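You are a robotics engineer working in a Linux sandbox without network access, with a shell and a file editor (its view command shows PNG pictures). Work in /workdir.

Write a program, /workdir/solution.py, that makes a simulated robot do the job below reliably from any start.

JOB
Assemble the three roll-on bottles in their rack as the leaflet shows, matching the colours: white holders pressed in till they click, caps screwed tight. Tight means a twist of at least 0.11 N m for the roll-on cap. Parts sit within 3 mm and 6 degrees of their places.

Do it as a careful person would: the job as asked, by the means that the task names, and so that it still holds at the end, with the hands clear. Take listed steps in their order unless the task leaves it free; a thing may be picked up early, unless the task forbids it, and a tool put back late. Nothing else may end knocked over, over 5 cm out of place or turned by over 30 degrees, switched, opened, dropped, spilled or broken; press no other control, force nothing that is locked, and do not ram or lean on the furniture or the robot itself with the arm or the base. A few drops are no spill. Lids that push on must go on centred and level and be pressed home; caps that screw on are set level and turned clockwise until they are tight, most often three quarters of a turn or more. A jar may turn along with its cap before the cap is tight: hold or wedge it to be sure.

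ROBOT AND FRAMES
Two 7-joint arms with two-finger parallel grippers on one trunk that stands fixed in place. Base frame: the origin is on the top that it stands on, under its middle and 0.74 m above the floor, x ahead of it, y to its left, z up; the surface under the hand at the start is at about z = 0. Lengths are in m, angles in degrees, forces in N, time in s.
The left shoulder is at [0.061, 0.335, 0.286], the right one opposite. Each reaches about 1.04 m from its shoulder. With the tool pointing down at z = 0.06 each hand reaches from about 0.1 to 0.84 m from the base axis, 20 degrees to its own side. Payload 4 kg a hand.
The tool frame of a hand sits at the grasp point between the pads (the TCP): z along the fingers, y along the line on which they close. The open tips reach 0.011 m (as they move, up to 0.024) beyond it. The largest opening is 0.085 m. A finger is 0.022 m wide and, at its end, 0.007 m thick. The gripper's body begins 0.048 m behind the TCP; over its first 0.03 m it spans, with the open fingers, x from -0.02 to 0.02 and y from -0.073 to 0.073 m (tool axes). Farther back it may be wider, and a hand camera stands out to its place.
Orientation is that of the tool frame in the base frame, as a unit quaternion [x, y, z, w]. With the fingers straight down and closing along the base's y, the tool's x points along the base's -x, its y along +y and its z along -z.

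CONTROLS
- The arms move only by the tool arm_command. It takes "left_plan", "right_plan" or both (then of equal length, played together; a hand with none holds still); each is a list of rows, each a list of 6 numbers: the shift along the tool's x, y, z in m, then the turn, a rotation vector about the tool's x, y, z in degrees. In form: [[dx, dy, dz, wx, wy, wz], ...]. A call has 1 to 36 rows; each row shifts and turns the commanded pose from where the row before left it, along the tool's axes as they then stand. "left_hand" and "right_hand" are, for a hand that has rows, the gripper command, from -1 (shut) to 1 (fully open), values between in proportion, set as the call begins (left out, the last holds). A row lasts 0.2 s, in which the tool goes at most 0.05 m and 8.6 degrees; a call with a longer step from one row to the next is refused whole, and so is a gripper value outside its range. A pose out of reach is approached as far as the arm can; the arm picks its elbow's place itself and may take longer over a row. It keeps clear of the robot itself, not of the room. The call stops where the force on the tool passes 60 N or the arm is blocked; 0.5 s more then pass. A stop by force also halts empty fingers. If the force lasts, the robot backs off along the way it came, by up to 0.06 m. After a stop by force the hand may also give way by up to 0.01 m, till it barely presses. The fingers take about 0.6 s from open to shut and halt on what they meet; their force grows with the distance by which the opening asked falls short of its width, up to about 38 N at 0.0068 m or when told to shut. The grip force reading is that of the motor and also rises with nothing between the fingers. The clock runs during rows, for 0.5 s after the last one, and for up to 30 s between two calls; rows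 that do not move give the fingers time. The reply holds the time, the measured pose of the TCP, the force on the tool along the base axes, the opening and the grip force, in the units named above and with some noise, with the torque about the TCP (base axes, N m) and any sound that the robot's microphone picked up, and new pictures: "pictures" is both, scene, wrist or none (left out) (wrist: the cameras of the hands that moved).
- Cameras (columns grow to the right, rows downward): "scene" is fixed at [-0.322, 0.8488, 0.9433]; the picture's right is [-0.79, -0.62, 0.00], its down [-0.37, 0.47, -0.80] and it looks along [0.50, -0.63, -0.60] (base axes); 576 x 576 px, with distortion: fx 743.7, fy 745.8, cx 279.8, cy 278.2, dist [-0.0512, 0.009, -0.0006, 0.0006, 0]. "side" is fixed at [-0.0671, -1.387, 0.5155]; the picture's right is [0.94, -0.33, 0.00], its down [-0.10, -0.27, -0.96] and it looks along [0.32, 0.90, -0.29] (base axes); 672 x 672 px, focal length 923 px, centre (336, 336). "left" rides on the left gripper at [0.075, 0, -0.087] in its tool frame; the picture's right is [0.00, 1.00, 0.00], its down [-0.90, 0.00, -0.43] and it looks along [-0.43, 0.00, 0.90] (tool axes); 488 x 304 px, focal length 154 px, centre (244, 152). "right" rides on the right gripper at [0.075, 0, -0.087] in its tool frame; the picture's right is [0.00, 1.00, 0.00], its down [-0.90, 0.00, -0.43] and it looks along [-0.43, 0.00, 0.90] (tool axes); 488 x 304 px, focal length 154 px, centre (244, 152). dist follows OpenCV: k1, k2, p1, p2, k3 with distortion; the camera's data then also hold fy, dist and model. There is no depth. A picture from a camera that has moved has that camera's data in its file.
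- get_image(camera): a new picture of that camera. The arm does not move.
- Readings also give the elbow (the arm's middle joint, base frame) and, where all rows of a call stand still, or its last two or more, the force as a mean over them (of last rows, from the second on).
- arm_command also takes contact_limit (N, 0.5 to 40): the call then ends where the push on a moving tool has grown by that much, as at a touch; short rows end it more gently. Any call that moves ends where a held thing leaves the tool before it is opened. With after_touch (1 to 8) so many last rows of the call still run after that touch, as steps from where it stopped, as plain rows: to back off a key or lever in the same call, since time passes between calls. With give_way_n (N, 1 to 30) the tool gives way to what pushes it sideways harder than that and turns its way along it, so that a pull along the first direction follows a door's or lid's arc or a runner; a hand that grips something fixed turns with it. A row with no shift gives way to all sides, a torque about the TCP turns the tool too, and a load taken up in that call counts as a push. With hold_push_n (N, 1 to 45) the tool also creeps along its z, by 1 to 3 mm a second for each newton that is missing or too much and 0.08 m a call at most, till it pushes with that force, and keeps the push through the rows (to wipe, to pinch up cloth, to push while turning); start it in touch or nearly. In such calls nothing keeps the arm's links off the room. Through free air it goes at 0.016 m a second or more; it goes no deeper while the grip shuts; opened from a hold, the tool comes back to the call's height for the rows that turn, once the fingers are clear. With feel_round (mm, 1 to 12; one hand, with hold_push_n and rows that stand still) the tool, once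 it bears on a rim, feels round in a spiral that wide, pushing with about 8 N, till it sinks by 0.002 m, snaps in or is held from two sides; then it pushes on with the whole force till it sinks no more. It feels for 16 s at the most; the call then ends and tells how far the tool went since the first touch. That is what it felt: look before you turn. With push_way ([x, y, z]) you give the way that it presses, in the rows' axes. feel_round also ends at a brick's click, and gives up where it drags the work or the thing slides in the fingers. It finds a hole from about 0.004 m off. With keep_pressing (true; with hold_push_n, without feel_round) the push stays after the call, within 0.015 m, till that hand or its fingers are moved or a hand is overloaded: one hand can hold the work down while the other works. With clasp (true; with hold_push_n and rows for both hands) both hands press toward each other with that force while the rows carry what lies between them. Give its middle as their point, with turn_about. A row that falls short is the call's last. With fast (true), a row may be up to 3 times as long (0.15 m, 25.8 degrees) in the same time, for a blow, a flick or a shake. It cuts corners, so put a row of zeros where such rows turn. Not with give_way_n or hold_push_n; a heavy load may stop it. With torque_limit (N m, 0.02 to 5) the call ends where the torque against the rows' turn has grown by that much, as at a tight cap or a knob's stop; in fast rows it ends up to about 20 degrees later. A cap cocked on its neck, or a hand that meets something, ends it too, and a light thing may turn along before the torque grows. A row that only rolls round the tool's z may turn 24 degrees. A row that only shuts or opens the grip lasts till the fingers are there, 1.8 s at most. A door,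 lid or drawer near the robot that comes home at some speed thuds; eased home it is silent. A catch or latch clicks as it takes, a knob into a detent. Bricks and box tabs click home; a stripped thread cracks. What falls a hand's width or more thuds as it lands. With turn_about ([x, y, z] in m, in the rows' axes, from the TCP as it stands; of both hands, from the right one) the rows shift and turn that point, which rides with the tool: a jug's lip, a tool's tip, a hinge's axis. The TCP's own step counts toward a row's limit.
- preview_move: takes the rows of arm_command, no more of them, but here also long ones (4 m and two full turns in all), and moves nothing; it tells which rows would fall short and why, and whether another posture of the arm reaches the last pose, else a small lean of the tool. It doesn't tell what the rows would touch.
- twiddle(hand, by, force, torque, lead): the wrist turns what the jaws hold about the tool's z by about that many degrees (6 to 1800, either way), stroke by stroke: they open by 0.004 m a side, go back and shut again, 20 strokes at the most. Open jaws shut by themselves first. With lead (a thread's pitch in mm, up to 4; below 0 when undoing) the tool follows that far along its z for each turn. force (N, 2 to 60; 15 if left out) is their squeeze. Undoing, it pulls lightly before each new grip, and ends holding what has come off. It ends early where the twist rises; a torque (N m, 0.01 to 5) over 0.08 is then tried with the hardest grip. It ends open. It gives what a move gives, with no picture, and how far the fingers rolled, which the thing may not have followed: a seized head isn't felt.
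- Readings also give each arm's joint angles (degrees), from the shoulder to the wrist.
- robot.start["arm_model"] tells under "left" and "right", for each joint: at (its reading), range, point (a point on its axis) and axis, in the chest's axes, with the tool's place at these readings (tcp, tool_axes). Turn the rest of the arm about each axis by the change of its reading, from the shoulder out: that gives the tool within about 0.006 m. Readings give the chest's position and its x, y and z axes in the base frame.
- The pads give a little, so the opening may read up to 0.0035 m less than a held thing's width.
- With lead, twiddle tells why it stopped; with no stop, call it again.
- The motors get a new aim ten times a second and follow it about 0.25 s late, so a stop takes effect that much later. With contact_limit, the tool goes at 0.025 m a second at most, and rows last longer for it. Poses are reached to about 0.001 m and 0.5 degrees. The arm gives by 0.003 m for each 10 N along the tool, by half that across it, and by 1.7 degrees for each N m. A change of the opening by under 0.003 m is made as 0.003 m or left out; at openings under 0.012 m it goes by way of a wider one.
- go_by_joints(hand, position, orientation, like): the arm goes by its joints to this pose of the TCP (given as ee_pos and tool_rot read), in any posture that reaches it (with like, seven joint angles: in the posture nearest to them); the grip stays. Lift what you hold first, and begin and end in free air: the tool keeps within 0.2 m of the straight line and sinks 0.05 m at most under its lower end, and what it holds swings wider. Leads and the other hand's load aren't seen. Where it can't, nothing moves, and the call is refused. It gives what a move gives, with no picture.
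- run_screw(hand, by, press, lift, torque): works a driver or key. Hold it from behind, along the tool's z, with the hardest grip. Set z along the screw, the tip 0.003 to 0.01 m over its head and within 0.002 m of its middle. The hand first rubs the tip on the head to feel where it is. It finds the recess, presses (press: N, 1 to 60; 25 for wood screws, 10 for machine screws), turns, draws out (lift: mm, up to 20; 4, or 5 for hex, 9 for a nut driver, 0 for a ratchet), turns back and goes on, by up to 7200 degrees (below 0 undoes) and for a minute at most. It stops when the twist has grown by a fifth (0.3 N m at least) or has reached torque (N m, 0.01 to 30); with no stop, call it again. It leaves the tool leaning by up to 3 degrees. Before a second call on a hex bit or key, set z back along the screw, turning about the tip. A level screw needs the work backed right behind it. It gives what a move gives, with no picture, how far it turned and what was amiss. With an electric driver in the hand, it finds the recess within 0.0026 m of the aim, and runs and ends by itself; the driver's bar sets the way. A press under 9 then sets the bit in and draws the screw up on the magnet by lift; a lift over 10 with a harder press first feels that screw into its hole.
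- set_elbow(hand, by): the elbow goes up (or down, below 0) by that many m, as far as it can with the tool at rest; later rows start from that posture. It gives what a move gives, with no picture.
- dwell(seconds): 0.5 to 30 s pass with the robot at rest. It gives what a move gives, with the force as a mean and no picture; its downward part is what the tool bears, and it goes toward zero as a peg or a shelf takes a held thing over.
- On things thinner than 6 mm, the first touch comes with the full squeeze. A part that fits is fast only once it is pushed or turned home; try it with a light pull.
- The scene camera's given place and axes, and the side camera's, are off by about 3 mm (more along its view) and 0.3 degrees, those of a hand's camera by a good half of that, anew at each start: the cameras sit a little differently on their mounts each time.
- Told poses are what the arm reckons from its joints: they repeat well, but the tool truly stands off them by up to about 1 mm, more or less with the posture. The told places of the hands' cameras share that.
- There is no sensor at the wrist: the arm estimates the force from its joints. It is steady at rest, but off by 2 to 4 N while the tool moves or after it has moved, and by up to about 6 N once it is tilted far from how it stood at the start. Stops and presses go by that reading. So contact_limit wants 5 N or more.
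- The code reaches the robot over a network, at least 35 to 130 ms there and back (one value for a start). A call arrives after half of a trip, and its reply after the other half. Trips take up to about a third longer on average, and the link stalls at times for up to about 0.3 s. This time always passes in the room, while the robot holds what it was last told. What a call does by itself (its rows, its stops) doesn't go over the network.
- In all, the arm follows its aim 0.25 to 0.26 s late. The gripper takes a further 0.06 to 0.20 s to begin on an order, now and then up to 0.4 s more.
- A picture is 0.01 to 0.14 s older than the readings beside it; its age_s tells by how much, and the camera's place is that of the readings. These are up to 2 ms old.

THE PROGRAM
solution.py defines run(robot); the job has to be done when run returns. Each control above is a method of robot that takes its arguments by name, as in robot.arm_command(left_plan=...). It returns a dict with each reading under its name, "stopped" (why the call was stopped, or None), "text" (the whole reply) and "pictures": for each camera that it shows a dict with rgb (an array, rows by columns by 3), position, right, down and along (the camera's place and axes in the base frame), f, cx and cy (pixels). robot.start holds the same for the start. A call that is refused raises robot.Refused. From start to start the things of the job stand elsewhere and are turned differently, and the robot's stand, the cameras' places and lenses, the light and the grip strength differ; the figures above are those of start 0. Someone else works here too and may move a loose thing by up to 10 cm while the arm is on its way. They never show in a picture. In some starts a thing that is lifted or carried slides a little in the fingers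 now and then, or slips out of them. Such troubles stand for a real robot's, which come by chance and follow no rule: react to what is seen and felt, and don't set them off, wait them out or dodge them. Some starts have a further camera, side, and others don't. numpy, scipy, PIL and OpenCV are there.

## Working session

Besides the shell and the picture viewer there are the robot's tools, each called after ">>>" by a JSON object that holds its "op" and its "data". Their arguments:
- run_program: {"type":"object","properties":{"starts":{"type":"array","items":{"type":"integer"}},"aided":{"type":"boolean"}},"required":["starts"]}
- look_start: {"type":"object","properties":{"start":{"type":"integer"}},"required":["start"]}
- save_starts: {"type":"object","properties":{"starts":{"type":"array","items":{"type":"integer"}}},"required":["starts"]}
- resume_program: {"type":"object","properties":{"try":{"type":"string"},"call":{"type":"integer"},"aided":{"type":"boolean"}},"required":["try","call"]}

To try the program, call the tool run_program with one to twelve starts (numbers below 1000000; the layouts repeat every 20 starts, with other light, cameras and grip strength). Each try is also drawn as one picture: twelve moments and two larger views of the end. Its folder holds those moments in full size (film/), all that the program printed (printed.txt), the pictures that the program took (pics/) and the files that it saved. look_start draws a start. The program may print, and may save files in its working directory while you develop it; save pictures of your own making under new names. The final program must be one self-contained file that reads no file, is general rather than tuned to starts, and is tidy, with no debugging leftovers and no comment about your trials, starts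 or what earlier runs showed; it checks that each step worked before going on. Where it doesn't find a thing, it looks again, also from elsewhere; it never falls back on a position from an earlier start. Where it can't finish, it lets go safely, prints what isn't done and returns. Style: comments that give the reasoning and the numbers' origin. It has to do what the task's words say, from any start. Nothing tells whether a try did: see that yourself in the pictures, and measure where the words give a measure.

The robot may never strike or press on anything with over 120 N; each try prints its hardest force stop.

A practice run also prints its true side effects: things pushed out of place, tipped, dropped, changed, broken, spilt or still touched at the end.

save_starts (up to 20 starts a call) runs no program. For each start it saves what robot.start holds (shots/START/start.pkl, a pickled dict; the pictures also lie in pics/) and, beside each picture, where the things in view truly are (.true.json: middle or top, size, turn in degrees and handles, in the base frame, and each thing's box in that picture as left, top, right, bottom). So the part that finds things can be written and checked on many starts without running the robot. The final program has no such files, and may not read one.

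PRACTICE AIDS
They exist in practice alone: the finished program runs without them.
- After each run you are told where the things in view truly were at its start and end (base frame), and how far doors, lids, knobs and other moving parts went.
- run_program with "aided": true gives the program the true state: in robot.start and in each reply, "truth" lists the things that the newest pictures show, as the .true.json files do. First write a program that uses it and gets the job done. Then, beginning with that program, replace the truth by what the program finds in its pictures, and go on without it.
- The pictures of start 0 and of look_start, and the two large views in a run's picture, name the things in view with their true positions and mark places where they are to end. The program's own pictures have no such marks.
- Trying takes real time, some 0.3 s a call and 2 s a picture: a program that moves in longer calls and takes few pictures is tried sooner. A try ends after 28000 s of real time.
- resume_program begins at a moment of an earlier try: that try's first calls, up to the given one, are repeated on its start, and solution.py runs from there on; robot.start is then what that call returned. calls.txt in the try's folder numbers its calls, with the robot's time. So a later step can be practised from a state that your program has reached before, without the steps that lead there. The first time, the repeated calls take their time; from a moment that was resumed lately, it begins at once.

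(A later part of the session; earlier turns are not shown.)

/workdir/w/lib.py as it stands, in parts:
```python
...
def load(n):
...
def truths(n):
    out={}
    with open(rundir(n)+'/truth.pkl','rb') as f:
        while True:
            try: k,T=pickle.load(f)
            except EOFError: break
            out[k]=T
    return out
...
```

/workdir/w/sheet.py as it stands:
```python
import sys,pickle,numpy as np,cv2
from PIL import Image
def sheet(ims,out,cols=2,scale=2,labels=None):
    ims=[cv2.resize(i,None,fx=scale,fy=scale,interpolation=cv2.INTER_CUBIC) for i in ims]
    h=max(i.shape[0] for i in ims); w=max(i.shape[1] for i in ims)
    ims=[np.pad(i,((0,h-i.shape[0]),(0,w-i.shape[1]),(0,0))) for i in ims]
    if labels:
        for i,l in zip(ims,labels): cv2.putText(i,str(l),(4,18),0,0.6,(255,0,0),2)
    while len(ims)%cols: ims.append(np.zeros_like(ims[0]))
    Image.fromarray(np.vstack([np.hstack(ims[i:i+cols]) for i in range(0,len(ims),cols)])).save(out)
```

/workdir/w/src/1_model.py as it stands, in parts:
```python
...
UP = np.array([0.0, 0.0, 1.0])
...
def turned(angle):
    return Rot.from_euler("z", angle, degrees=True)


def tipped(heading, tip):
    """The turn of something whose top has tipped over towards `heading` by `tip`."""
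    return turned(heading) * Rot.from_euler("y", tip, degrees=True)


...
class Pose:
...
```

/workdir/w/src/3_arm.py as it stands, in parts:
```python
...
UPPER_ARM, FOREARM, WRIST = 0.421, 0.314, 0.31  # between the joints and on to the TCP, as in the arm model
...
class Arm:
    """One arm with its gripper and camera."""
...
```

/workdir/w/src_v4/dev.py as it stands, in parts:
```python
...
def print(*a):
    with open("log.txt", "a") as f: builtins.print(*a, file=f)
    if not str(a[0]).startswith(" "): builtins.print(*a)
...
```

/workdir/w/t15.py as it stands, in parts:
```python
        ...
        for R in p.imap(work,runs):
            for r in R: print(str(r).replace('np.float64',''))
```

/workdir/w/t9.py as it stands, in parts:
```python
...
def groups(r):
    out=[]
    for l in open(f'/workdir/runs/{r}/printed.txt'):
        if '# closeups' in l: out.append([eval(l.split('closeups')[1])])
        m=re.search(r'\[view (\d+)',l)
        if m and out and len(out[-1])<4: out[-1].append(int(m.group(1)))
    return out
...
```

>>> {"op": "run_program", "data": {"starts": [9,12,13,14,18,19], "aided": true}}

```text
start 9: the program ran to its end; ended at 1862 s after 852 calls; force stops 0; side effects: none; picture: runs/023_start9/film.png
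truly, at the start (base frame, m): capping rack middle [0.211, 0.034, 0.015], turned -55.0 degrees; roll-on bottle middle [0.372, 0.418, 0.04], turned -91.0 degrees; roller ball middle [0.244, -0.345, 0.013], turned -86.0 degrees; roll-on bottle middle [0.371, 0.346, 0.04], turned -91.0 degrees; roller ball middle [0.235, -0.201, 0.013], turned -86.0 degrees; roll-on bottle middle [0.373, 0.49, 0.04], turned -91.0 degrees; roller ball middle [0.24, -0.273, 0.013], turned -86.0 degrees; ball holder middle [0.253, 0.492, 0.015], turned -91.0 degrees; roll-on cap middle [0.355, -0.194, 0.023], turned -86.0 degrees; ball holder middle [0.252, 0.42, 0.015], turned -91.0 degrees; roll-on cap middle [0.36, -0.266, 0.023], turned -86.0 degrees; ball holder middle [0.251, 0.348, 0.015], turned -91.0 degrees; roll-on cap middle [0.364, -0.337, 0.023], turned -86.0 degrees; roll-on leaflet middle [0.566, -0.314, 0.133], turned -92.0 degrees; first roll-on tray middle [0.312, 0.419, 0.006], turned -91.0 degrees; second roll-on tray middle [0.3, -0.269, 0.006], turned -86.0 degrees
truly, at the end (base frame, m): capping rack middle [0.211, 0.034, 0.015], turned -56.0 degrees; roll-on bottle middle [0.181, 0.093, 0.045], turned 32.0 degrees; roller ball middle [0.181, 0.093, 0.089], turned 102.0 degrees; roll-on bottle middle [0.218, 0.039, 0.045], turned -148.0 degrees; roller ball middle [0.218, 0.039, 0.089], turned 47.0 degrees; roll-on bottle middle [0.255, -0.017, 0.045], turned -146.0 degrees; roller ball middle [0.251, -0.076, 0.008], turned 10.0 degrees; ball holder middle [0.255, -0.017, 0.082], turned -151.0 degrees; roll-on cap middle [0.181, 0.093, 0.084], turned 101.0 degrees; ball holder middle [0.181, 0.093, 0.081], turned 107.0 degrees; roll-on cap middle [0.218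, 0.039, 0.084], turned -16.0 degrees; ball holder middle [0.218, 0.039, 0.081], turned 109.0 degrees; roll-on cap middle [0.364, -0.337, 0.023], turned -86.0 degrees; first roll-on tray middle [0.312, 0.419, 0.006], turned -91.0 degrees; second roll-on tray middle [0.3, -0.269, 0.006], turned -86.0 degrees; roll-on leaflet middle [0.566, -0.314, 0.133], turned -92.0 degrees
ASIDE bottle green [ 0.9313 -2.6473  0.    ]
DROP bottle violet 0 [0.3738 0.4905 0.1309]
Mishap: dropped.
DROP holder pink 0.32 [0.2316 0.2654 0.1527]
Mishap: dropped.
DROP holder green 0.32 [0.2426 0.347  0.1525]
Mishap: dropped.
Standing up the fallen white holder.
ASIDE holder violet [ 0.1373 -2.8474  0.    ]
DROP ball violet 0.76 [ 0.2541 -0.0793  0.1479]
Mishap: dropped.
Mishap: the fingers met something on the way to the violet ball.
Mishap: the violet ball is not where it was.
Mishap: the violet ball is not where it was.
Mishap: the violet ball is not where it was.
Mishap: the violet ball is not where it was.
Mishap: the violet ball is not where it was.
Mishap: the violet ball is not where it was.
Mishap: the violet ball is not where it was.
Mishap: the violet ball is not where it was.
Mishap: the violet ball is not where it was.
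Mishap: the violet ball is not where it was.
Mishap: the violet ball is not where it was.
Mishap: the violet ball is not where it was.
Mishap: the violet ball is not where it was.
DROP cap pink 0.35 [ 0.2935 -0.094   0.1558]
Mishap: dropped.
Standing up the fallen pink cap.
DROP cap green 0.95 [0.2249 0.022  0.1557]
Mishap: dropped.
Standing up the fallen green cap.
ASIDE cap green [ 2.059  -1.8097  0.    ]
Not done: the ball for the violet pocket.
Not done: the cap for the violet pocket.
real 2925 cpu 166

start 12: the program ran to its end; ended at 1726 s after 741 calls; force stops 0; side effects: none; picture: runs/023_start12/film.png
truly, at the start (base frame, m): capping rack middle [0.207, 0.084, 0.015], turned 112.0 degrees; roll-on bottle middle [0.393, 0.368, 0.04], turned -90.0 degrees; roller ball middle [0.231, -0.387, 0.013], turned -93.0 degrees; roll-on bottle middle [0.393, 0.296, 0.04], turned -90.0 degrees; roller ball middle [0.24, -0.243, 0.013], turned -93.0 degrees; roll-on bottle middle [0.392, 0.44, 0.04], turned -90.0 degrees; roller ball middle [0.235, -0.315, 0.013], turned -93.0 degrees; ball holder middle [0.272, 0.439, 0.015], turned -90.0 degrees; roll-on cap middle [0.36, -0.251, 0.023], turned -93.0 degrees; ball holder middle [0.273, 0.367, 0.015], turned -90.0 degrees; roll-on cap middle [0.355, -0.322, 0.023], turned -93.0 degrees; ball holder middle [0.273, 0.295, 0.015], turned -90.0 degrees; roll-on cap middle [0.351, -0.394, 0.023], turned -93.0 degrees; roll-on leaflet middle [0.56, -0.33, 0.133], turned -90.0 degrees; second roll-on tray middle [0.295, -0.319, 0.006], turned -93.0 degrees; first roll-on tray middle [0.333, 0.368, 0.006], turned -90.0 degrees
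truly, at the end (base frame, m): capping rack middle [0.207, 0.084, 0.015], turned 112.0 degrees; roll-on bottle middle [0.224, 0.02, 0.045], turned 20.0 degrees; roller ball middle [0.224, 0.02, 0.089], turned -37.0 degrees; roll-on bottle middle [0.199, 0.081, 0.045], turned -159.0 degrees; roller ball middle [0.193, 0.053, 0.038], turned 164.0 degrees; roll-on bottle middle [0.175, 0.142, 0.045], turned -160.0 degrees; roller ball middle [0.175, 0.142, 0.089], turned -69.0 degrees; ball holder middle [0.175, 0.142, 0.081], turned -114.0 degrees; roll-on cap middle [0.224, 0.02, 0.084], turned 72.0 degrees; ball holder middle [0.199, 0.081, 0.081], turned -98.0 degrees; roll-on cap middle [0.355, -0.322, 0.023], turned -93.0 degrees; ball holder middle [0.224, 0.02, 0.081], turned -59.0 degrees; roll-on cap middle [0.175, 0.142, 0.084], turned 151.0 degrees; first roll-on tray middle [0.333, 0.368, 0.006], turned -90.0 degrees; second roll-on tray middle [0.295, -0.319, 0.006], turned -93.0 degrees; roll-on leaflet middle [0.573, -0.322, 0.133], turned -89.0 degrees
DROP bottle pink 0.91 [0.2403 0.0533 0.1775]
Mishap: dropped.
Standing up the fallen pink bottle.
Standing up the fallen pink bottle.
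ASIDE bottle green [-1.9916  0.4239  0.    ]
DROP holder pink 1 [0.2274 0.022  0.1522]
Mishap: dropped.
DROP ball green 0.85 [0.2003 0.031  0.1479]
Mishap: dropped.
Mishap: the green ball is not where it was.
Mishap: no green ball is to be seen.
Mishap: no green ball is to be seen.
Mishap: no green ball is to be seen.
DROP cap pink 0 [ 0.3585 -0.2507  0.0971]
Mishap: dropped.
ASIDE cap pink [0.928  2.8086 0.    ]
Mishap: the pink cap caught on a rim.
Not done: the ball for the green pocket.
Not done: the cap for the green pocket.
real 2909 cpu 237

start 13: the program ran to its end; ended at 1896 s after 834 calls; force stops 0; side effects: none; picture: runs/023_start13/film.png
truly, at the start (base frame, m): capping rack middle [0.208, 0.01, 0.015], turned 142.0 degrees; roll-on bottle middle [0.459, 0.439, 0.04], turned -95.0 degrees; roller ball middle [0.3, -0.307, 0.013], turned -90.0 degrees; roll-on bottle middle [0.453, 0.367, 0.04], turned -95.0 degrees; roller ball middle [0.3, -0.163, 0.013], turned -90.0 degrees; roll-on bottle middle [0.465, 0.51, 0.04], turned -95.0 degrees; roller ball middle [0.3, -0.235, 0.013], turned -90.0 degrees; ball holder middle [0.346, 0.521, 0.015], turned -95.0 degrees; roll-on cap middle [0.42, -0.163, 0.023], turned -90.0 degrees; ball holder middle [0.34, 0.449, 0.015], turned -95.0 degrees; roll-on cap middle [0.42, -0.235, 0.023], turned -90.0 degrees; ball holder middle [0.333, 0.377, 0.015], turned -95.0 degrees; roll-on cap middle [0.42, -0.307, 0.023], turned -90.0 degrees; first roll-on tray middle [0.399, 0.444, 0.006], turned -95.0 degrees; second roll-on tray middle [0.36, -0.235, 0.006], turned -90.0 degrees; roll-on leaflet middle [0.615, -0.256, 0.133], turned -89.0 degrees
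truly, at the end (base frame, m): capping rack middle [0.209, 0.011, 0.015], turned 143.0 degrees; roll-on bottle middle [0.258, -0.034, 0.045], turned -127.0 degrees; roller ball middle [0.258, -0.034, 0.089], turned -3.0 degrees; roll-on bottle middle [0.204, 0.005, 0.045], turned 51.0 degrees; roller ball middle [0.204, 0.005, 0.089], turned -66.0 degrees; roll-on bottle middle [0.152, 0.044, 0.045], turned -129.0 degrees; roller ball middle [0.153, 0.045, 0.09], turned 120.0 degrees; ball holder middle [0.258, -0.034, 0.081], turned -117.0 degrees; roll-on cap middle [0.258, -0.034, 0.084], turned 81.0 degrees; ball holder middle [0.204, 0.005, 0.081], turned -109.0 degrees; roll-on cap middle [0.204, 0.005, 0.084], turned 142.0 degrees; ball holder middle [0.152, 0.044, 0.082], turned -102.0 degrees; roll-on cap middle [0.152, 0.044, 0.084], turned -85.0 degrees; first roll-on tray middle [0.399, 0.444, 0.006], turned -95.0 degrees; yellow t-shirt middle [0.11, -0.586, 0.035], its own corners (two of the hem, then the upper outer ends) [[0.105, -0.667, 0.002], [0.087, -0.591, 0.001], [0.208, -0.57, 0.001], [0.037, -0.647, 0.003]], the middle of its top edge [0.162, -0.494, 0.002], 17% lying open; second roll-on tray middle [0.36, -0.235, 0.006], turned -90.0 degrees
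DROP bottle pink 0.87 [0.2799 0.0221 0.1775]
Mishap: dropped.
Standing up the fallen pink bottle.
Standing up the fallen pink bottle.
Mishap: the left arm didn't get there (stopped in row 3 (left hand): the held thing left the tool; the commanded pose is now the measured one).
Standing up the fallen green bottle.
Standing up the fallen green bottle.
ASIDE bottle violet [ 1.4069 -0.9065  0.    ]
Mishap: the white holder is not where it was.
DROP holder green 0 [0.3563 0.5052 0.1109]
Mishap: dropped.
ASIDE holder green [0.3775 1.5529 0.    ]
DROP ball violet 0 [ 0.2996 -0.2347  0.1384]
Mishap: dropped.
DROP cap pink 0.82 [ 0.2861 -0.0599  0.1559]
Mishap: dropped.
Standing up the fallen pink cap.
Standing up the fallen pink cap.
DROP cap violet 0.46 [ 0.296  -0.1452  0.157 ]
Mishap: dropped.
Standing up the fallen violet cap.
Standing up the fallen violet cap.
ASIDE cap violet [-1.8665 -1.9854  0.    ]
real 3123 cpu 164

start 14: the program ran to its end; ended at 1631 s after 713 calls; force stops 0; side effects: none; picture: runs/023_start14/film.png
truly, at the start (base frame, m): capping rack middle [0.212, -0.08, 0.015], turned 20.0 degrees; roll-on bottle middle [0.401, 0.259, 0.04], turned -115.0 degrees; roller ball middle [0.24, -0.447, 0.013], turned -92.0 degrees; roll-on bottle middle [0.37, 0.194, 0.04], turned -115.0 degrees; roller ball middle [0.245, -0.303, 0.013], turned -92.0 degrees; roll-on bottle middle [0.431, 0.324, 0.04], turned -115.0 degrees; roller ball middle [0.242, -0.375, 0.013], turned -92.0 degrees; ball holder middle [0.323, 0.376, 0.015], turned -115.0 degrees; roll-on cap middle [0.365, -0.307, 0.023], turned -92.0 degrees; ball holder middle [0.292, 0.31, 0.015], turned -115.0 degrees; roll-on cap middle [0.362, -0.379, 0.023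], turned -92.0 degrees; ball holder middle [0.261, 0.245, 0.015], turned -115.0 degrees; roll-on cap middle [0.36, -0.451, 0.023], turned -92.0 degrees; second roll-on tray middle [0.302, -0.377, 0.006], turned -92.0 degrees; roll-on leaflet middle [0.56, -0.43, 0.133], turned -90.0 degrees; first roll-on tray middle [0.346, 0.285, 0.006], turned -115.0 degrees
truly, at the end (base frame, m): capping rack middle [0.212, -0.082, 0.015], turned 16.0 degrees; roll-on bottle middle [0.146, -0.092, 0.045], turned 105.0 degrees; roller ball middle [0.146, -0.092, 0.089], turned -107.0 degrees; roll-on bottle middle [0.209, -0.074, 0.045], turned -77.0 degrees; roller ball middle [0.209, -0.074, 0.089], turned -113.0 degrees; roll-on bottle middle [0.273, -0.057, 0.045], turned 13.0 degrees; roller ball middle [0.273, -0.056, 0.089], turned -166.0 degrees; ball holder middle [0.146, -0.092, 0.081], turned 154.0 degrees; roll-on cap middle [0.146, -0.092, 0.084], turned -89.0 degrees; ball holder middle [0.209, -0.074, 0.081], turned 171.0 degrees; roll-on cap middle [0.209, -0.074, 0.084], turned -158.0 degrees; ball holder middle [0.273, -0.057, 0.081], turned 176.0 degrees; roll-on cap middle [0.273, -0.057, 0.084], turned 85.0 degrees; second roll-on tray middle [0.302, -0.377, 0.006], turned -92.0 degrees; roll-on leaflet middle [0.56, -0.43, 0.133], turned -90.0 degrees; first roll-on tray middle [0.346, 0.285, 0.006], turned -115.0 degrees
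Mishap: the pink bottle slid in the fingers.
DROP bottle violet 0.9 [ 0.2868 -0.013   0.1764]
Mishap: dropped.
ASIDE bottle violet [2.5545 0.9946 0.    ]
ASIDE holder green [-0.0152 -2.0386  0.    ]
DROP holder violet 0.36 [0.2666 0.1361 0.152 ]
Mishap: dropped.
Standing up the fallen white holder.
Standing up the fallen white holder.
DROP ball pink 0.3 [ 0.2088 -0.3422  0.1574]
Mishap: dropped.
DROP cap pink 0.84 [ 0.1807 -0.1295  0.1561]
Mishap: dropped.
Standing up the fallen pink cap.
Mishap: it found no way there; nothing moved.
Standing up the fallen pink cap.
DROP cap green 0.45 [ 0.2917 -0.2418  0.1561]
Mishap: dropped.
ASIDE cap green [-0.6891 -2.4531  0.    ]
real 2896 cpu 144

start 18: the program ran to its end; ended at 1981 s after 823 calls; force stops 0; side effects: none; picture: runs/023_start18/film.png
truly, at the start (base frame, m): capping rack middle [0.197, 0.06, 0.015], turned -83.0 degrees; roll-on bottle middle [0.408, 0.426, 0.04], turned -90.0 degrees; roller ball middle [0.244, -0.371, 0.013], turned -90.0 degrees; roll-on bottle middle [0.408, 0.354, 0.04], turned -90.0 degrees; roller ball middle [0.244, -0.227, 0.013], turned -90.0 degrees; roll-on bottle middle [0.408, 0.498, 0.04], turned -90.0 degrees; roller ball middle [0.244, -0.299, 0.013], turned -90.0 degrees; ball holder middle [0.288, 0.498, 0.015], turned -90.0 degrees; roll-on cap middle [0.364, -0.227, 0.023], turned -90.0 degrees; ball holder middle [0.288, 0.426, 0.015], turned -90.0 degrees; roll-on cap middle [0.364, -0.299, 0.023], turned -90.0 degrees; ball holder middle [0.288, 0.354, 0.015], turned -90.0 degrees; roll-on cap middle [0.364, -0.371, 0.023], turned -90.0 degrees; roll-on leaflet middle [0.568, -0.33, 0.133], turned -91.0 degrees; first roll-on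 tray middle [0.348, 0.426, 0.006], turned -90.0 degrees; second roll-on tray middle [0.304, -0.299, 0.006], turned -90.0 degrees
truly, at the end (base frame, m): capping rack middle [0.197, 0.06, 0.015], turned -83.0 degrees; roll-on bottle middle [0.197, 0.126, 0.045], turned 5.0 degrees; roller ball middle [0.197, 0.126, 0.089], turned 49.0 degrees; roll-on bottle middle [0.205, 0.061, 0.045], turned -175.0 degrees; roller ball middle [0.205, 0.061, 0.089], turned -154.0 degrees; roll-on bottle middle [0.213, -0.005, 0.045], turned -173.0 degrees; roller ball middle [0.244, -0.299, 0.013], turned -90.0 degrees; ball holder middle [0.205, 0.061, 0.081], turned 110.0 degrees; roll-on cap middle [0.197, 0.126, 0.084], turned -160.0 degrees; ball holder middle [0.028, 0.471, 0.011], turned -119.0 degrees; roll-on cap middle [0.205, 0.061, 0.084], turned -160.0 degrees; ball holder middle [0.197, 0.126, 0.081], turned 125.0 degrees; roll-on cap middle [0.364, -0.371, 0.023], turned -90.0 degrees; first roll-on tray middle [0.348, 0.426, 0.006], turned -90.0 degrees; second roll-on tray middle [0.304, -0.299, 0.006], turned -90.0 degrees; roll-on leaflet middle [0.568, -0.33, 0.133], turned -91.0 degrees
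truly, parts that move: gift box lid turns from 0 (shut) to 115 (open) degrees: 110 at the start, 110 to 110 on the way, 110 at the end
DROP bottle pink 0.57 [0.2865 0.2537 0.1771]
Mishap: dropped.
Standing up the fallen pink bottle.
Standing up the fallen pink bottle.
Mishap: the pink bottle is not where it was.
Standing up the fallen pink bottle.
ASIDE bottle green [-1.7987 -2.647   0.    ]
DROP holder pink 0.16 [0.2751 0.3778 0.1532]
Mishap: dropped.
ASIDE holder pink [-2.6645 -1.6197  0.    ]
Looking elsewhere: there is no room to look from near by.
Looking elsewhere: there is no room to look from near by.
Looking elsewhere: there is no room to look from near by.
Standing up the fallen white holder.
Mishap: the white holder is not where it was.
Looking elsewhere: there is no room to look from near by.
Looking elsewhere: there is no room to look from near by.
Mishap: no white holder is to be seen.
Looking elsewhere: there is no room to look from near by.
Looking elsewhere: there is no room to look from near by.
Looking elsewhere: there is no room to look from near by.
Mishap: no white holder is to be seen.
Looking elsewhere: there is no room to look from near by.
Looking elsewhere: there is no room to look from near by.
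Mishap: no white holder is to be seen.
DROP ball green 0.38 [ 0.2295 -0.1209  0.1479]
Mishap: dropped.
ASIDE cap green [-1.9058  2.3706  0.    ]
Not done: the holder for the violet pocket.
Not done: the ball for the violet pocket.
Not done: the cap for the violet pocket.
real 3173 cpu 312

start 19: the program ran to its end; ended at 1313 s after 599 calls; force stops 0; side effects: none; picture: runs/023_start19/film.png
truly, at the start (base frame, m): capping rack middle [0.252, -0.055, 0.015], turned 172.0 degrees; roll-on bottle middle [0.502, 0.304, 0.04], turned -98.0 degrees; roller ball middle [0.3, -0.407, 0.013], turned -90.0 degrees; roll-on bottle middle [0.492, 0.233, 0.04], turned -98.0 degrees; roller ball middle [0.3, -0.263, 0.013], turned -90.0 degrees; roll-on bottle middle [0.512, 0.375, 0.04], turned -98.0 degrees; roller ball middle [0.3, -0.335, 0.013], turned -90.0 degrees; ball holder middle [0.394, 0.392, 0.015], turned -98.0 degrees; roll-on cap middle [0.42, -0.263, 0.023], turned -90.0 degrees; ball holder middle [0.383, 0.321, 0.015], turned -98.0 degrees; roll-on cap middle [0.42, -0.335, 0.023], turned -90.0 degrees; ball holder middle [0.373, 0.25, 0.015], turned -98.0 degrees; roll-on cap middle [0.42, -0.407, 0.023], turned -90.0 degrees; second roll-on tray middle [0.36, -0.335, 0.006], turned -90.0 degrees; first roll-on tray middle [0.443, 0.312, 0.006], turned -98.0 degrees; roll-on leaflet middle [0.617, -0.397, 0.133], turned -90.0 degrees
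truly, at the end (base frame, m): capping rack middle [0.252, -0.055, 0.015], turned 171.0 degrees; roll-on bottle middle [0.316, -0.073, 0.045], turned 169.0 degrees; roller ball middle [0.316, -0.073, 0.089], turned 41.0 degrees; roll-on bottle middle [0.251, -0.063, 0.045], turned -101.0 degrees; roller ball middle [0.25, -0.063, 0.089], turned -11.0 degrees; roll-on bottle middle [0.185, -0.053, 0.045], turned -101.0 degrees; roller ball middle [0.185, -0.053, 0.089], turned 7.0 degrees; ball holder middle [0.251, -0.063, 0.081], turned -82.0 degrees; roll-on cap middle [0.316, -0.073, 0.084], turned 129.0 degrees; ball holder middle [0.316, -0.073, 0.081], turned -83.0 degrees; roll-on cap middle [0.251, -0.063, 0.084], turned 167.0 degrees; ball holder middle [0.185, -0.053, 0.081], turned -79.0 degrees; roll-on cap middle [0.185, -0.053, 0.084], turned 166.0 degrees; second roll-on tray middle [0.36, -0.335, 0.006], turned -90.0 degrees; first roll-on tray middle [0.443, 0.312, 0.006], turned -98.0 degrees; roll-on leaflet middle [0.617, -0.397, 0.133], turned -90.0 degrees
ASIDE bottle pink [-1.9038 -1.3652  0.    ]
DROP bottle violet 1 [ 0.1845 -0.053   0.1768]
Mishap: dropped.
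Standing up the fallen violet bottle.
DROP holder pink 0 [0.3932 0.3924 0.1037]
Mishap: dropped.
ASIDE holder pink [-3.1514  1.409   0.    ]
DROP ball pink 0 [ 0.2969 -0.4055  0.1178]
Mishap: dropped.
DROP cap pink 0 [ 0.4211 -0.2618  0.1239]
Mishap: dropped.
ASIDE cap green [1.8802 2.1613 0.    ]
DROP cap violet 0 [ 0.4195 -0.406   0.0838]
Mishap: dropped.
real 2150 cpu 89
```

```bash
cd /workdir/w; ls ../runs/023_start9; awk '/DROP ball violet/{p=1} p' ../runs/023_start9/log.txt | sed 's/np.float64//g' | cut -c1-230 | head -75
```

```text
calls.txt
film
film.png
log.txt
pics
printed.txt
solution.py
truth.pkl
views.pkl
DROP ball violet 0.76 [ 0.2541 -0.0793  0.1479]
      829.5 r [273.9 -99.6 147.8] h110.8 l4.2 w26.4 g0.1 F[-0.1, 3.4, -1.9] T-0.13 q[ 46  17  -2 120   3  46  60] heard: thud
      831.3 r [274.4 -99.5 147.8] h110.8 l4.6 w7.3 g0.1 F[-0.5, 4.1, -1.6] T-0.04 q[ 46  17  -2 120   3  47  61] 
Mishap: dropped.
    [view 102 right]
  # 
      833.3 r [274.3 -99.4 147.8] h110.8 l4.6 w20.0 g0.1 F[-0.5, 4.1, -1.5] T-0.05 q[ 46  17  -2 120   3  47  61] 
  # ===== ball violet
  # round 0.2
      840.4 r [299.4 -24.6 149.7] h-11.9 l0.1 w20.0 g0.0 F[-0.8, 0.2, -1.8] T-0.13 q[ 52  22   0 111   0  47 -64] 
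      841.7 r [299.7 -24.6 149.9] h-11.9 l0.1 w85.1 g0.1 F[-1.2, 1.1, -1.6] T-0.09 q[ 52  22   0 111   0  47 -64] 
    [view 103 right]
      849.0 r [227.6  20.1 150. ] h128.2 l0.2 w85.1 g0.0 F[0.2, -0.2, 1.0] T0.01 q[ 62  22  -3 111   2  47  62] 
      850.2 r [227.5  20.1 149.9] h128.2 l0.2 w85.1 g0.1 F[0.3, -0.2, 0.9] T0.01 q[ 62  22  -3 111   2  47  62] 
    [view 104 right]
  # rack [0.2657 0.0078 0.    ] -0.22 1.0 23.0
  # rack [-0.0074 -0.0711  0.    ] -0.03 1.0 167.0
  # at seat ball [([0.0, 0.0, 0.0], (0.0), 86), ([0.0, 0.0, 6.0], (0.0), 88), ([0.0, 0.0, 12.0], (0.0), 92)]
  # round 0.2
      857.6 r [ 313.5 -112.6  150.2] h-22.1 l0.2 w85.1 g0.1 F[0.2, 2.6, -1.8] T-0.03 q[ 42  16   2 121  -1  43 -62] 
      858.9 r [ 313.5 -112.6  150.1] h-22.1 l0.2 w85.1 g0.0 F[0.3, 2.6, -1.8] T-0.03 q[ 42  16   2 121  -1  43 -62] 
    [view 105 right]
      866.2 r [250.3 -55.6 149.9] h117.8 l0.1 w85.1 g0.1 F[-0.6, 1.6, -1.9] T0.03 q[ 54  17  -1 120   1  43  62] 
      867.5 r [250.9 -56.7 149.7] h117.7 l0.0 w85.1 g0.1 F[-0.4, 0.9, -0.6] T-0.01 q[ 54  16  -1 120   1  43  62] 
    [view 106 right]
  # all [('green cap', [360.0, -265.0, 23.0], 0, 0, 1.15, 89), ('violet cap', [363.0, -343.0, 21.0], 89, 81, 0.94, 62), ('violet cap', [364.0, -340.0, 23.0], 0, 0, 1.08, 82), ('violet ball', [251.0, -75.0, 8.0], 0, 0, 0.82, 23), (
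  # plan 12.0
      880.0 r [250.8 -74.8 142.3] h-89.8 l0.3 w85.1 g0.0 F[-1.3, 0.4, -0.8] T-0.09 q[  54   16    1  124    0   40 -143] 
      881.5 r [250.4 -75.8  65.7] h269.7 l0.3 w35.6 g0.0 F[-0.6, 1.0, -0.8] T-0.08 q[  54   27    1  129   -1   25 -142] 
    [view 107 right]
  # close [ 0.2511 -0.0753 -0.    ] [ 0.3219 -0.3067  0.    ] 0.0 1.0
      883.1 r [250.4 -75.5  53.6] h-89.8 l0.6 w27.9 g0.7 F[-1.1, -2.0, 15.4] T-0.38 q[  53   29    0  129   -2   22 -140] 
      884.1 r [250.3 -75.3  53.7] h-89.8 l0.6 w27.5 g0.0 F[-0.6, 2.2, 0.9] T-0.12 q[  53   29    0  129   -2   22 -140] stopped in row 1 (right hand): the force on the tool changed by as much as was asked; the commanded pose now l
Mishap: the fingers met something on the way to the violet ball.
    [view 108 right]
  # 
      885.9 r [250.5 -75.1  53.7] h-89.9 l0.3 w40.7 g0.0 F[-1.0, 0.9, 0.5] T-0.13 q[  54   29    1  130   -2   22 -141] 
  # ===== ball violet
      887.2 r [249.7 -75.3 142.4] h-89.8 l0.3 w40.7 g0.1 F[0.3, 1.7, -2.4] T-0.21 q[  55   16    2  124   -1   40 -141] 
      894.7 r [ 350.  -280.   269.4] h0.0 l0.1 w40.7 g0.1 F[-1.8, 0.9, -1.8] T-0.05 q[ 16   1   6 113   0  66 -10] 
      895.9 r [ 350. -280.  271.] h0.0 l0.1 w85.1 g0.0 F[0.1, 1.8, -2.0] T-0.12 q[ 16   1   6 113   0  66 -10] 
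    [view 109 right]
      898.5 r [ 350.3 -440.3  270. ] h-0.1 l0.2 w85.1 g0.0 F[0.3, 2.0, -1.3] T0.05 q[-16   3   5 111   0  66  22] 
      899.7 r [ 350.4 -439.9  270.1] h0.0 l0.1 w85.1 g0.0 F[0.5, 2.0, -1.1] T0.06 q[-16   3   5 111   0  66  21] 
    [view 110 right]
  # all [('green cap', [360.0, -265.0, 23.0], 0, 0, 1.02, 65), ('violet ball', [252.0, -75.0, 13.0], 0, 0, 0.83, 17), ('violet cap', [365.0, -337.0, 23.0], 0, 0, 0.95, 56), ('pink cap', [356.0, -193.0, 23.0], 0, 0, 1.02, 70), ('pi
  # round 0.2
      908.0 r [295.1 -88.5 149.7] h-17.1 l0.2 w85.1 g0.1 F[-0.3, -0.3, -1.1] T-0.09 q[ 44  17  -2 120   1  43 -64] 
      909.3 r [294.2 -88.2 150.7] h-16.8 l0.3 w85.1 g0.0 F[-0.4, -0.2, -0.7] T-0.18 q[ 44  17  -2 120   1  43 -63] 
    [view 111 right]
      916.5 r [227.6 -37.8 149.6] h122.9 l0.3 w85.1 g0.1 F[1.1, 1.0, -2.1] T0.08 q[ 59  17  -1 120   1  43  62] 
      917.8 r [227.3 -37.3 149.9] h123.3 l0.3 w85.1 g0.0 F[0.7, 0.6, 0.6] T0.05 q[ 59  17  -2 120   1  44  62] 
    [view 112 right]
  # all [('green cap', [360.0, -266.0, 23.0], 0, 0, 1.18, 104), ('violet ball', [251.0, -76.0, 8.0], 0, 0, 0.8, 21), ('pink cap', [355.0, -193.0, 23.0], 0, 0, 1.01, 73), ('pink cap', [354.0, -200.0, 20.0], 75, 86, 0.53, 11), ('gre
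  # plan 17.2
      920.5 r [252.8 -79.5 142.3] h119.8 l4.8 w85.1 g0.0 F[-0.7, 3.1, -2.0] T-0.06 q[ 58  17   2 123   6  43  59] 
      922.0 r [253.2 -79.8  65.9] h120.3 l5.4 w35.6 g0.1 F[-0.9, 1.2, -0.5] T0.04 q[ 58  28   2 127   8  28  57] 
    [view 113 right]
  # close [ 0.251  -0.0754 -0.    ] [-0.1834  0.2713  0.    ] 0.0 0.53
Mishap: the violet ball is not where it was.
    [view 114 right]
  # 
      924.1 r [253.3 -79.6  66. ] h120.3 l5.3 w48.8 g0.1 F[-0.9, 1.2, -0.6] T0.04 q[ 58  28   2 127   8  28  57] 
  # ===== ball violet
      925.1 r [253.1 -79.2 141.6] h120.3 l5.2 w48.8 g0.1 F[-0.1, 1.3, -2.5] T-0.06 q[ 56  17   0 122   7  43  59] 
      929.4 r [ 350.2 -279.7  270.4] h-0.1 l0.3 w48.8 g0.0 F[-1.0, 1.4, -2.2] T-0.09 q[ 21   0  12 113   0  66  -9] 
      930.6 r [ 350.3 -280.2  270.1] h-0.1 l0.4 w85.1 g0.1 F[-0.8, 1.2, -1.8] T0.0 q[ 21   1  12 113   0  66  -9] 
    [view 115 right]
      933.5 r [ 350.2 -440.8  269.8] h-0.2 l0.3 w85.1 g0.2 F[0.1, 2.8, 0.5] T-0.14 q[-13   3   8 111   0  66  21] 
      934.8 r [ 349.5 -439.6  269.9] h0.3 l0.3 w85.1 g0.0 F[-0.7, 1.6, 1.4] T-0.01 q[-13   3   8 111  -1  66  22] 
    [view 116 right]
  # all [('green cap', [360.0, -265.0, 23.0], 0, 0, 1.03, 65), ('violet ball', [251.0, -76.0, 8.0], 0, 0, 0.91, 21), ('violet cap', [364.0, -337.0, 23.0], 0, 0, 0.97, 57), ('pink cap', [354.0, -192.0, 21.0], 92, -75, 0.85, 51), ('
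  # round 0.2
      942.6 r [293.8 -89.6 149.8] h-17.1 l0.2 w85.1 g0.0 F[-0.5, 0.1, -0.7] T-0.29 q[ 44  17  -2 120   1  43 -63] 
      943.9 r [294.4 -88.9 149.9] h-16.8 l0.2 w85.1 g0.0 F[1.1, 0.2, -1.4] T0.01 q[ 44  17  -2 120   1  43 -64] 
```

```bash
cd /workdir/w && cat > lf.py <<'EOF'
from lib import *
for n in [eval(a) for a in sys.argv[1:]]:
    T=truths(n); last={}
    for k in sorted(T):
        for t in T[k]:
            if t['name'] in ('roll-on leaflet','capping rack'):
                c=(tuple(t['centre']),t['yaw']); p=last.get(t['name'])
                if p is None or np.linalg.norm(np.array(c[0])-p[0])>.0025 or abs(c[1]-p[1])>1.5: print(n,k,t['name'],c); last[t['name']]=c
EOF
python3 lf.py "(23,9)" "(23,12)" "(23,13)" "(23,14)" "(23,18)" "(23,19)"
```

```text
(23, 9) 1 capping rack ((0.211, 0.034, 0.015), -55.0)
(23, 9) 6 roll-on leaflet ((0.566, -0.314, 0.133), -92.0)
(23, 12) 1 capping rack ((0.207, 0.084, 0.015), 112.0)
(23, 12) 6 roll-on leaflet ((0.56, -0.33, 0.133), -90.0)
(23, 12) 129 roll-on leaflet ((0.573, -0.322, 0.133), -89.0)
(23, 13) 1 capping rack ((0.208, 0.01, 0.015), 142.0)
(23, 13) 6 roll-on leaflet ((0.615, -0.256, 0.133), -89.0)
(23, 14) 1 capping rack ((0.212, -0.08, 0.015), 20.0)
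(23, 14) 6 roll-on leaflet ((0.56, -0.43, 0.133), -90.0)
(23, 14) 145 capping rack ((0.212, -0.082, 0.015), 17.0)
(23, 18) 1 capping rack ((0.197, 0.06, 0.015), -83.0)
(23, 18) 6 roll-on leaflet ((0.568, -0.33, 0.133), -91.0)
(23, 19) 1 capping rack ((0.252, -0.055, 0.015), 172.0)
(23, 19) 6 roll-on leaflet ((0.617, -0.397, 0.133), -90.0)
```

```bash
cd /workdir/w && python3 - <<'EOF'
from lib import *
A=load((23,9)); B=load((23,12))
sheet([x[1]['rgb'] for x in (A[107],A[108],A[113],A[112])],'/workdir/w/z.png',2,1.5,[107,108,113,112])
EOF
awk '/view 122 /{p=1} /view 130 /{p=0} p' ../runs/023_start12/log.txt | sed 's/np.float64//g' | cut -c1-330; grep -E "# (close|plan)" ../runs/023_start9/log.txt | sed 's/np.float64//g' | sed -n '28,60p' | awk '{printf "%s %s | ", $2, $NF}'
```

```text
    [view 122 right]
      1056.4 r [208.9 118.3 149.7] h136.4 l0.2 w85.2 g0.2 F[1.3, -0.4, -0.5] T-0.21 q[70 32 -2 95  2 54 63] 
      1057.7 r [208.9 118.4 150.7] h136.4 l0.2 w85.2 g0.0 F[1.1, -0.4, -0.7] T-0.23 q[70 31 -2 95  2 54 63] 
    [view 123 right]
  # all [('green ball', [191.0, 54.0, 38.0], 0, 0, 0.88, 7)]
  # round 33.4
      1070.0 r [ 437.6 -481.5  150.1] h191.5 l0.3 w85.2 g0.0 F[1.7, 1.0, 0.0] T-0.2 q[ -22   24    0  108    0   48 -147] 
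      1071.2 r [ 437.5 -481.9  150. ] h191.0 l0.3 w85.2 g0.0 F[1.4, 0.7, -0.1] T-0.18 q[ -22   24    0  108    0   48 -146] 
    [view 124 right]
      1073.4 r [ 443.  -496.4  149.6] h211.1 l0.2 w85.2 g0.0 F[-0.7, 0.6, -0.9] T-0.19 q[ -23   26    1  106    0   49 -125] 
      1074.6 r [ 443.7 -496.8  150.7] h211.5 l0.4 w85.2 g0.0 F[-0.5, 1.1, -1.4] T-0.27 q[ -23   25    1  106    0   49 -125] 
    [view 125 right]
  # all [('violet cap', [350.0, -391.0, 23.0], 0, 0, 1.04, 121), ('green cap', [356.0, -319.0, 23.0], 0, 0, 1.16, 152), ('pink cap', [361.0, -249.0, 23.0], 0, 0, 1.01, 124), ('violet ball', [231.0, -305.0, 8.0], 0, 0, 1.0, 29), ('green cap', [356.0, -318.0, 22.0], 96, -83, 0.84, 85), ('violet cap', [350.0, -389.0, 21.0], 94, -81
      1081.5 r [239.5 180.8 270.1] h-0.2 l0.2 w85.2 g0.0 F[1.6, -0.3, -1.1] T-0.26 q[ 70  34   0  67   0  80 -71] 
      1082.8 r [240.2 179.3 270. ] h0.3 l0.1 w85.2 g0.1 F[1.1, 0.2, -0.9] T-0.23 q[ 70  33   0  67   0  79 -70] 
    [view 126 right]
      1085.1 r [240.   19.3 270. ] h0.3 l0.2 w85.2 g0.1 F[0.3, -0.3, 0.4] T-0.24 q[ 62  14   0  98   0  68 -62] 
      1086.4 r [239.5  20.3 270. ] h-0.2 l0.0 w85.2 g0.1 F[0.2, -0.5, 0.2] T-0.26 q[ 62  14   0  98   0  69 -63] 
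    [view 127 right]
  # all [('green cap', [352.0, -328.0, 18.0], 0, 0, 1.2, 72), ('pink cap', [356.0, -255.0, 21.0], 90, 96, 0.72, 42), ('violet cap', [347.0, -400.0, 23.0], 180, 0, 0.69, 26), ('pink cap', [355.0, -249.0, 23.0], 0, 0, 0.87, 65), ('violet cap', [347.0, -401.0, 18.0], 0, 0, 1.2, 62), ('green cap', [353.0, -334.0, 18.0], 98, -85, 0.6
Mishap: no green ball is to be seen.
    [view 128 right]
  # 
      1089.7 r [239.5  20.2 270.1] h-0.2 l0.0 w85.2 g0.1 F[0.3, -0.5, 0.1] T-0.27 q[ 62  14   0  98   0  69 -63] 
  # ===== ball green
      1093.2 r [ 350.  -280.4  270.1] h-0.3 l0.2 w85.2 g0.0 F[-0.2, -0.2, 0.0] T-0.24 q[ 22   0  13 113   0  66  -9] 
      1094.5 r [ 350.1 -280.2  270.1] h0.3 l0.2 w85.2 g0.1 F[0.0, -0.3, -0.1] T-0.28 q[ 22   0  13 113   0  66  -9] 
    [view 129 right]
      1097.4 r [ 350.  -440.   269.8] h0.3 l0.4 w85.2 g0.1 F[0.7, 1.1, -1.2] T-0.16 q[-12   3  10 111   0  66  22] 
      1098.7 r [ 350.  -440.2  269.8] h-0.2 l0.3 w85.2 g0.0 F[0.7, 0.8, -0.8] T-0.19 q[-12   3  10 111  -1  66  22] 
close 1.0 | plan 17.2 | close 0.53 | plan 16.6 | close 0.53 | plan 17.2 | close 0.53 | plan 17.0 | close 0.53 | plan 16.8 | close 0.53 | plan 17.3 | close 0.53 | plan 18.4 | close 0.53 | plan 18.8 | close 0.53 | plan 17.3 | close 0.53 | plan 17.7 | close 0.53 | plan 17.1 | close 0.53 | plan 19.8 | close 0.53 | plan 17.2 | close 0.53 | plan 0.7 | close 0.99 | plan 8.3 | close 0.87 | plan 0.7 | close 0.95 | 
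```

View /workdir/w/z.png

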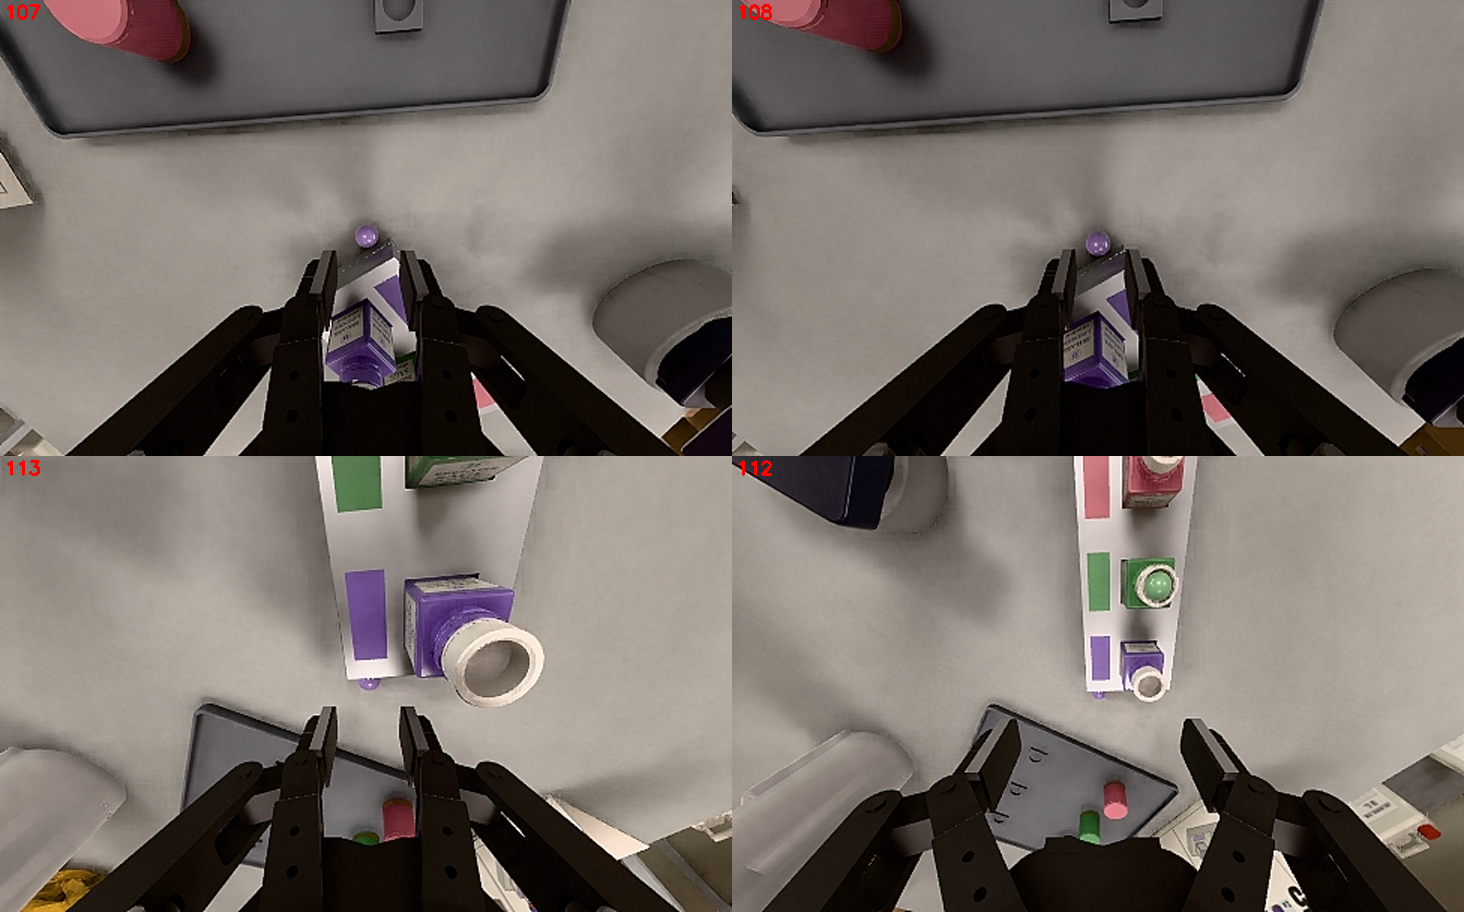

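```bash
cd /workdir/w && cp -r src src_v5 && cat > t16.py <<'EOF'
# gap between hand and the true leaflet along the logged joint swings
from lib import *
import re
def fk(arm,q):
    q=np.array(q,float); q[::2]*=arm.sign
    upper=tipped(-q[0],q[1])*turned(q[2]); fore=upper*Rot.from_euler('y',q[3],degrees=True)
    rot=fore*Rot.from_euler('ZYZ',q[4:],degrees=True)*turned(180)
    return Pose(arm.shoulder+upper.apply(UP*UPPER_ARM)+fore.apply(UP*FOREARM)+rot.apply(UP*WRIST),rot)
S=pickle.load(open('/workdir/shots/3/start.pkl','rb')); R=types.SimpleNamespace(start=S); arms={'l':Arm(R,'left'),'r':Arm(R,'right')}
balls=np.array([[0.075,0,-0.087,0.03]]+[[0,0,-b,0.048] for b in (.11,.18,.25,.31)]+[[0,s*y,z,r] for s in(-1,1) for y,z,r in((.045,.01,.011),(.055,-.02,.02))])
for d in sorted(glob.glob('/workdir/runs/02[1-3]_*')):
    s=int(d.split('start')[1])%20
    import json
    T=[t for f in glob.glob(f'/workdir/shots/{s}/pics/*.true.json') for t in (lambda d:d if isinstance(d,list) else d.get('things',d))(json.load(open(f)))]
    c=[t for t in T if t['name']=='roll-on leaflet'][0]['centre']; x0=c[0]-.0965
    page=np.array([[x0+.134*u,c[1]+v,.265*u] for u in np.linspace(0,1,30) for v in np.linspace(-.21,.21,43)])
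    last={}; out=[]
    for l in open(d+'/log.txt'):
        m=re.match(r' +([\d.]+) ([lr]) \[(.*?)\].* q\[(.*?)\]',l)
        if not m: continue
        t,a,p,q=m.groups(); q=np.array(q.split(),float)
        if a in last and abs(q-last[a]).max()>12:
            g=min((np.linalg.norm(fk(arms[a],last[a]+(q-last[a])*u)(balls[:,:3])[:,None]-page,axis=2).min(1)-balls[:,3]).min() for u in np.linspace(0,1,9))
            out.append((round(g*1000),t,a))
        last[a]=q
    print(d[14:],sorted(out)[:4])
EOF
OMP_NUM_THREADS=1 python3 t16.py
```

```text
021_start20 [(60, '924.6', 'r'), (63, '1090.2', 'r'), (67, '1007.5', 'r'), (92, '1094.7', 'r')]
021_start21 [(61, '988.5', 'r'), (62, '891.7', 'r'), (67, '791.4', 'r'), (101, '783.4', 'r')]
021_start22 [(58, '538.6', 'r'), (58, '622.4', 'r'), (60, '456.7', 'r'), (105, '449.3', 'r')]
021_start24 [(55, '591.6', 'r'), (56, '502.1', 'r'), (58, '680.7', 'r'), (67, '685.4', 'r')]
021_start27 [(68, '577.8', 'r'), (89, '565.3', 'r'), (90, '557.1', 'r'), (98, '388.5', 'r')]
021_start35 [(63, '463.4', 'r'), (64, '544.5', 'r'), (64, '560.8', 'r'), (66, '768.0', 'r')]
021_start36 [(67, '669.3', 'r'), (70, '560.4', 'r'), (74, '770.7', 'r'), (106, '674.8', 'r')]
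021_start37 [(60, '770.6', 'r'), (60, '871.4', 'r'), (63, '682.4', 'r'), (104, '674.9', 'r')]
022_start1 [(46, '784.7', 'r'), (60, '560.3', 'r'), (64, '689.8', 'r'), (85, '789.0', 'r')]
022_start7 [(47, '785.7', 'r'), (53, '933.4', 'r'), (54, '655.9', 'r'), (54, '890.0', 'r')]
023_start12 [(-14, '1081.5', 'r'), (-7, '1070.0', 'r'), (5, '1169.4', 'r'), (5, '1274.2', 'r')]
023_start13 [(16, '237.2', 'l'), (29, '1389.6', 'r'), (34, '245.3', 'l'), (35, '1365.3', 'r')]
023_start14 [(57, '1044.1', 'r'), (63, '1341.6', 'r'), (68, '1549.5', 'r'), (81, '1030.6', 'r')]
023_start18 [(53, '1145.8', 'l'), (54, '733.8', 'l'), (55, '1040.1', 'l'), (58, '1388.5', 'l')]
023_start19 [(59, '1229.3', 'r'), (60, '904.2', 'r'), (63, '1058.1', 'r'), (64, '954.9', 'r')]
023_start9 [(50, '702.1', 'l'), (54, '694.3', 'l'), (57, '676.2', 'l'), (63, '658.7', 'l')]
```

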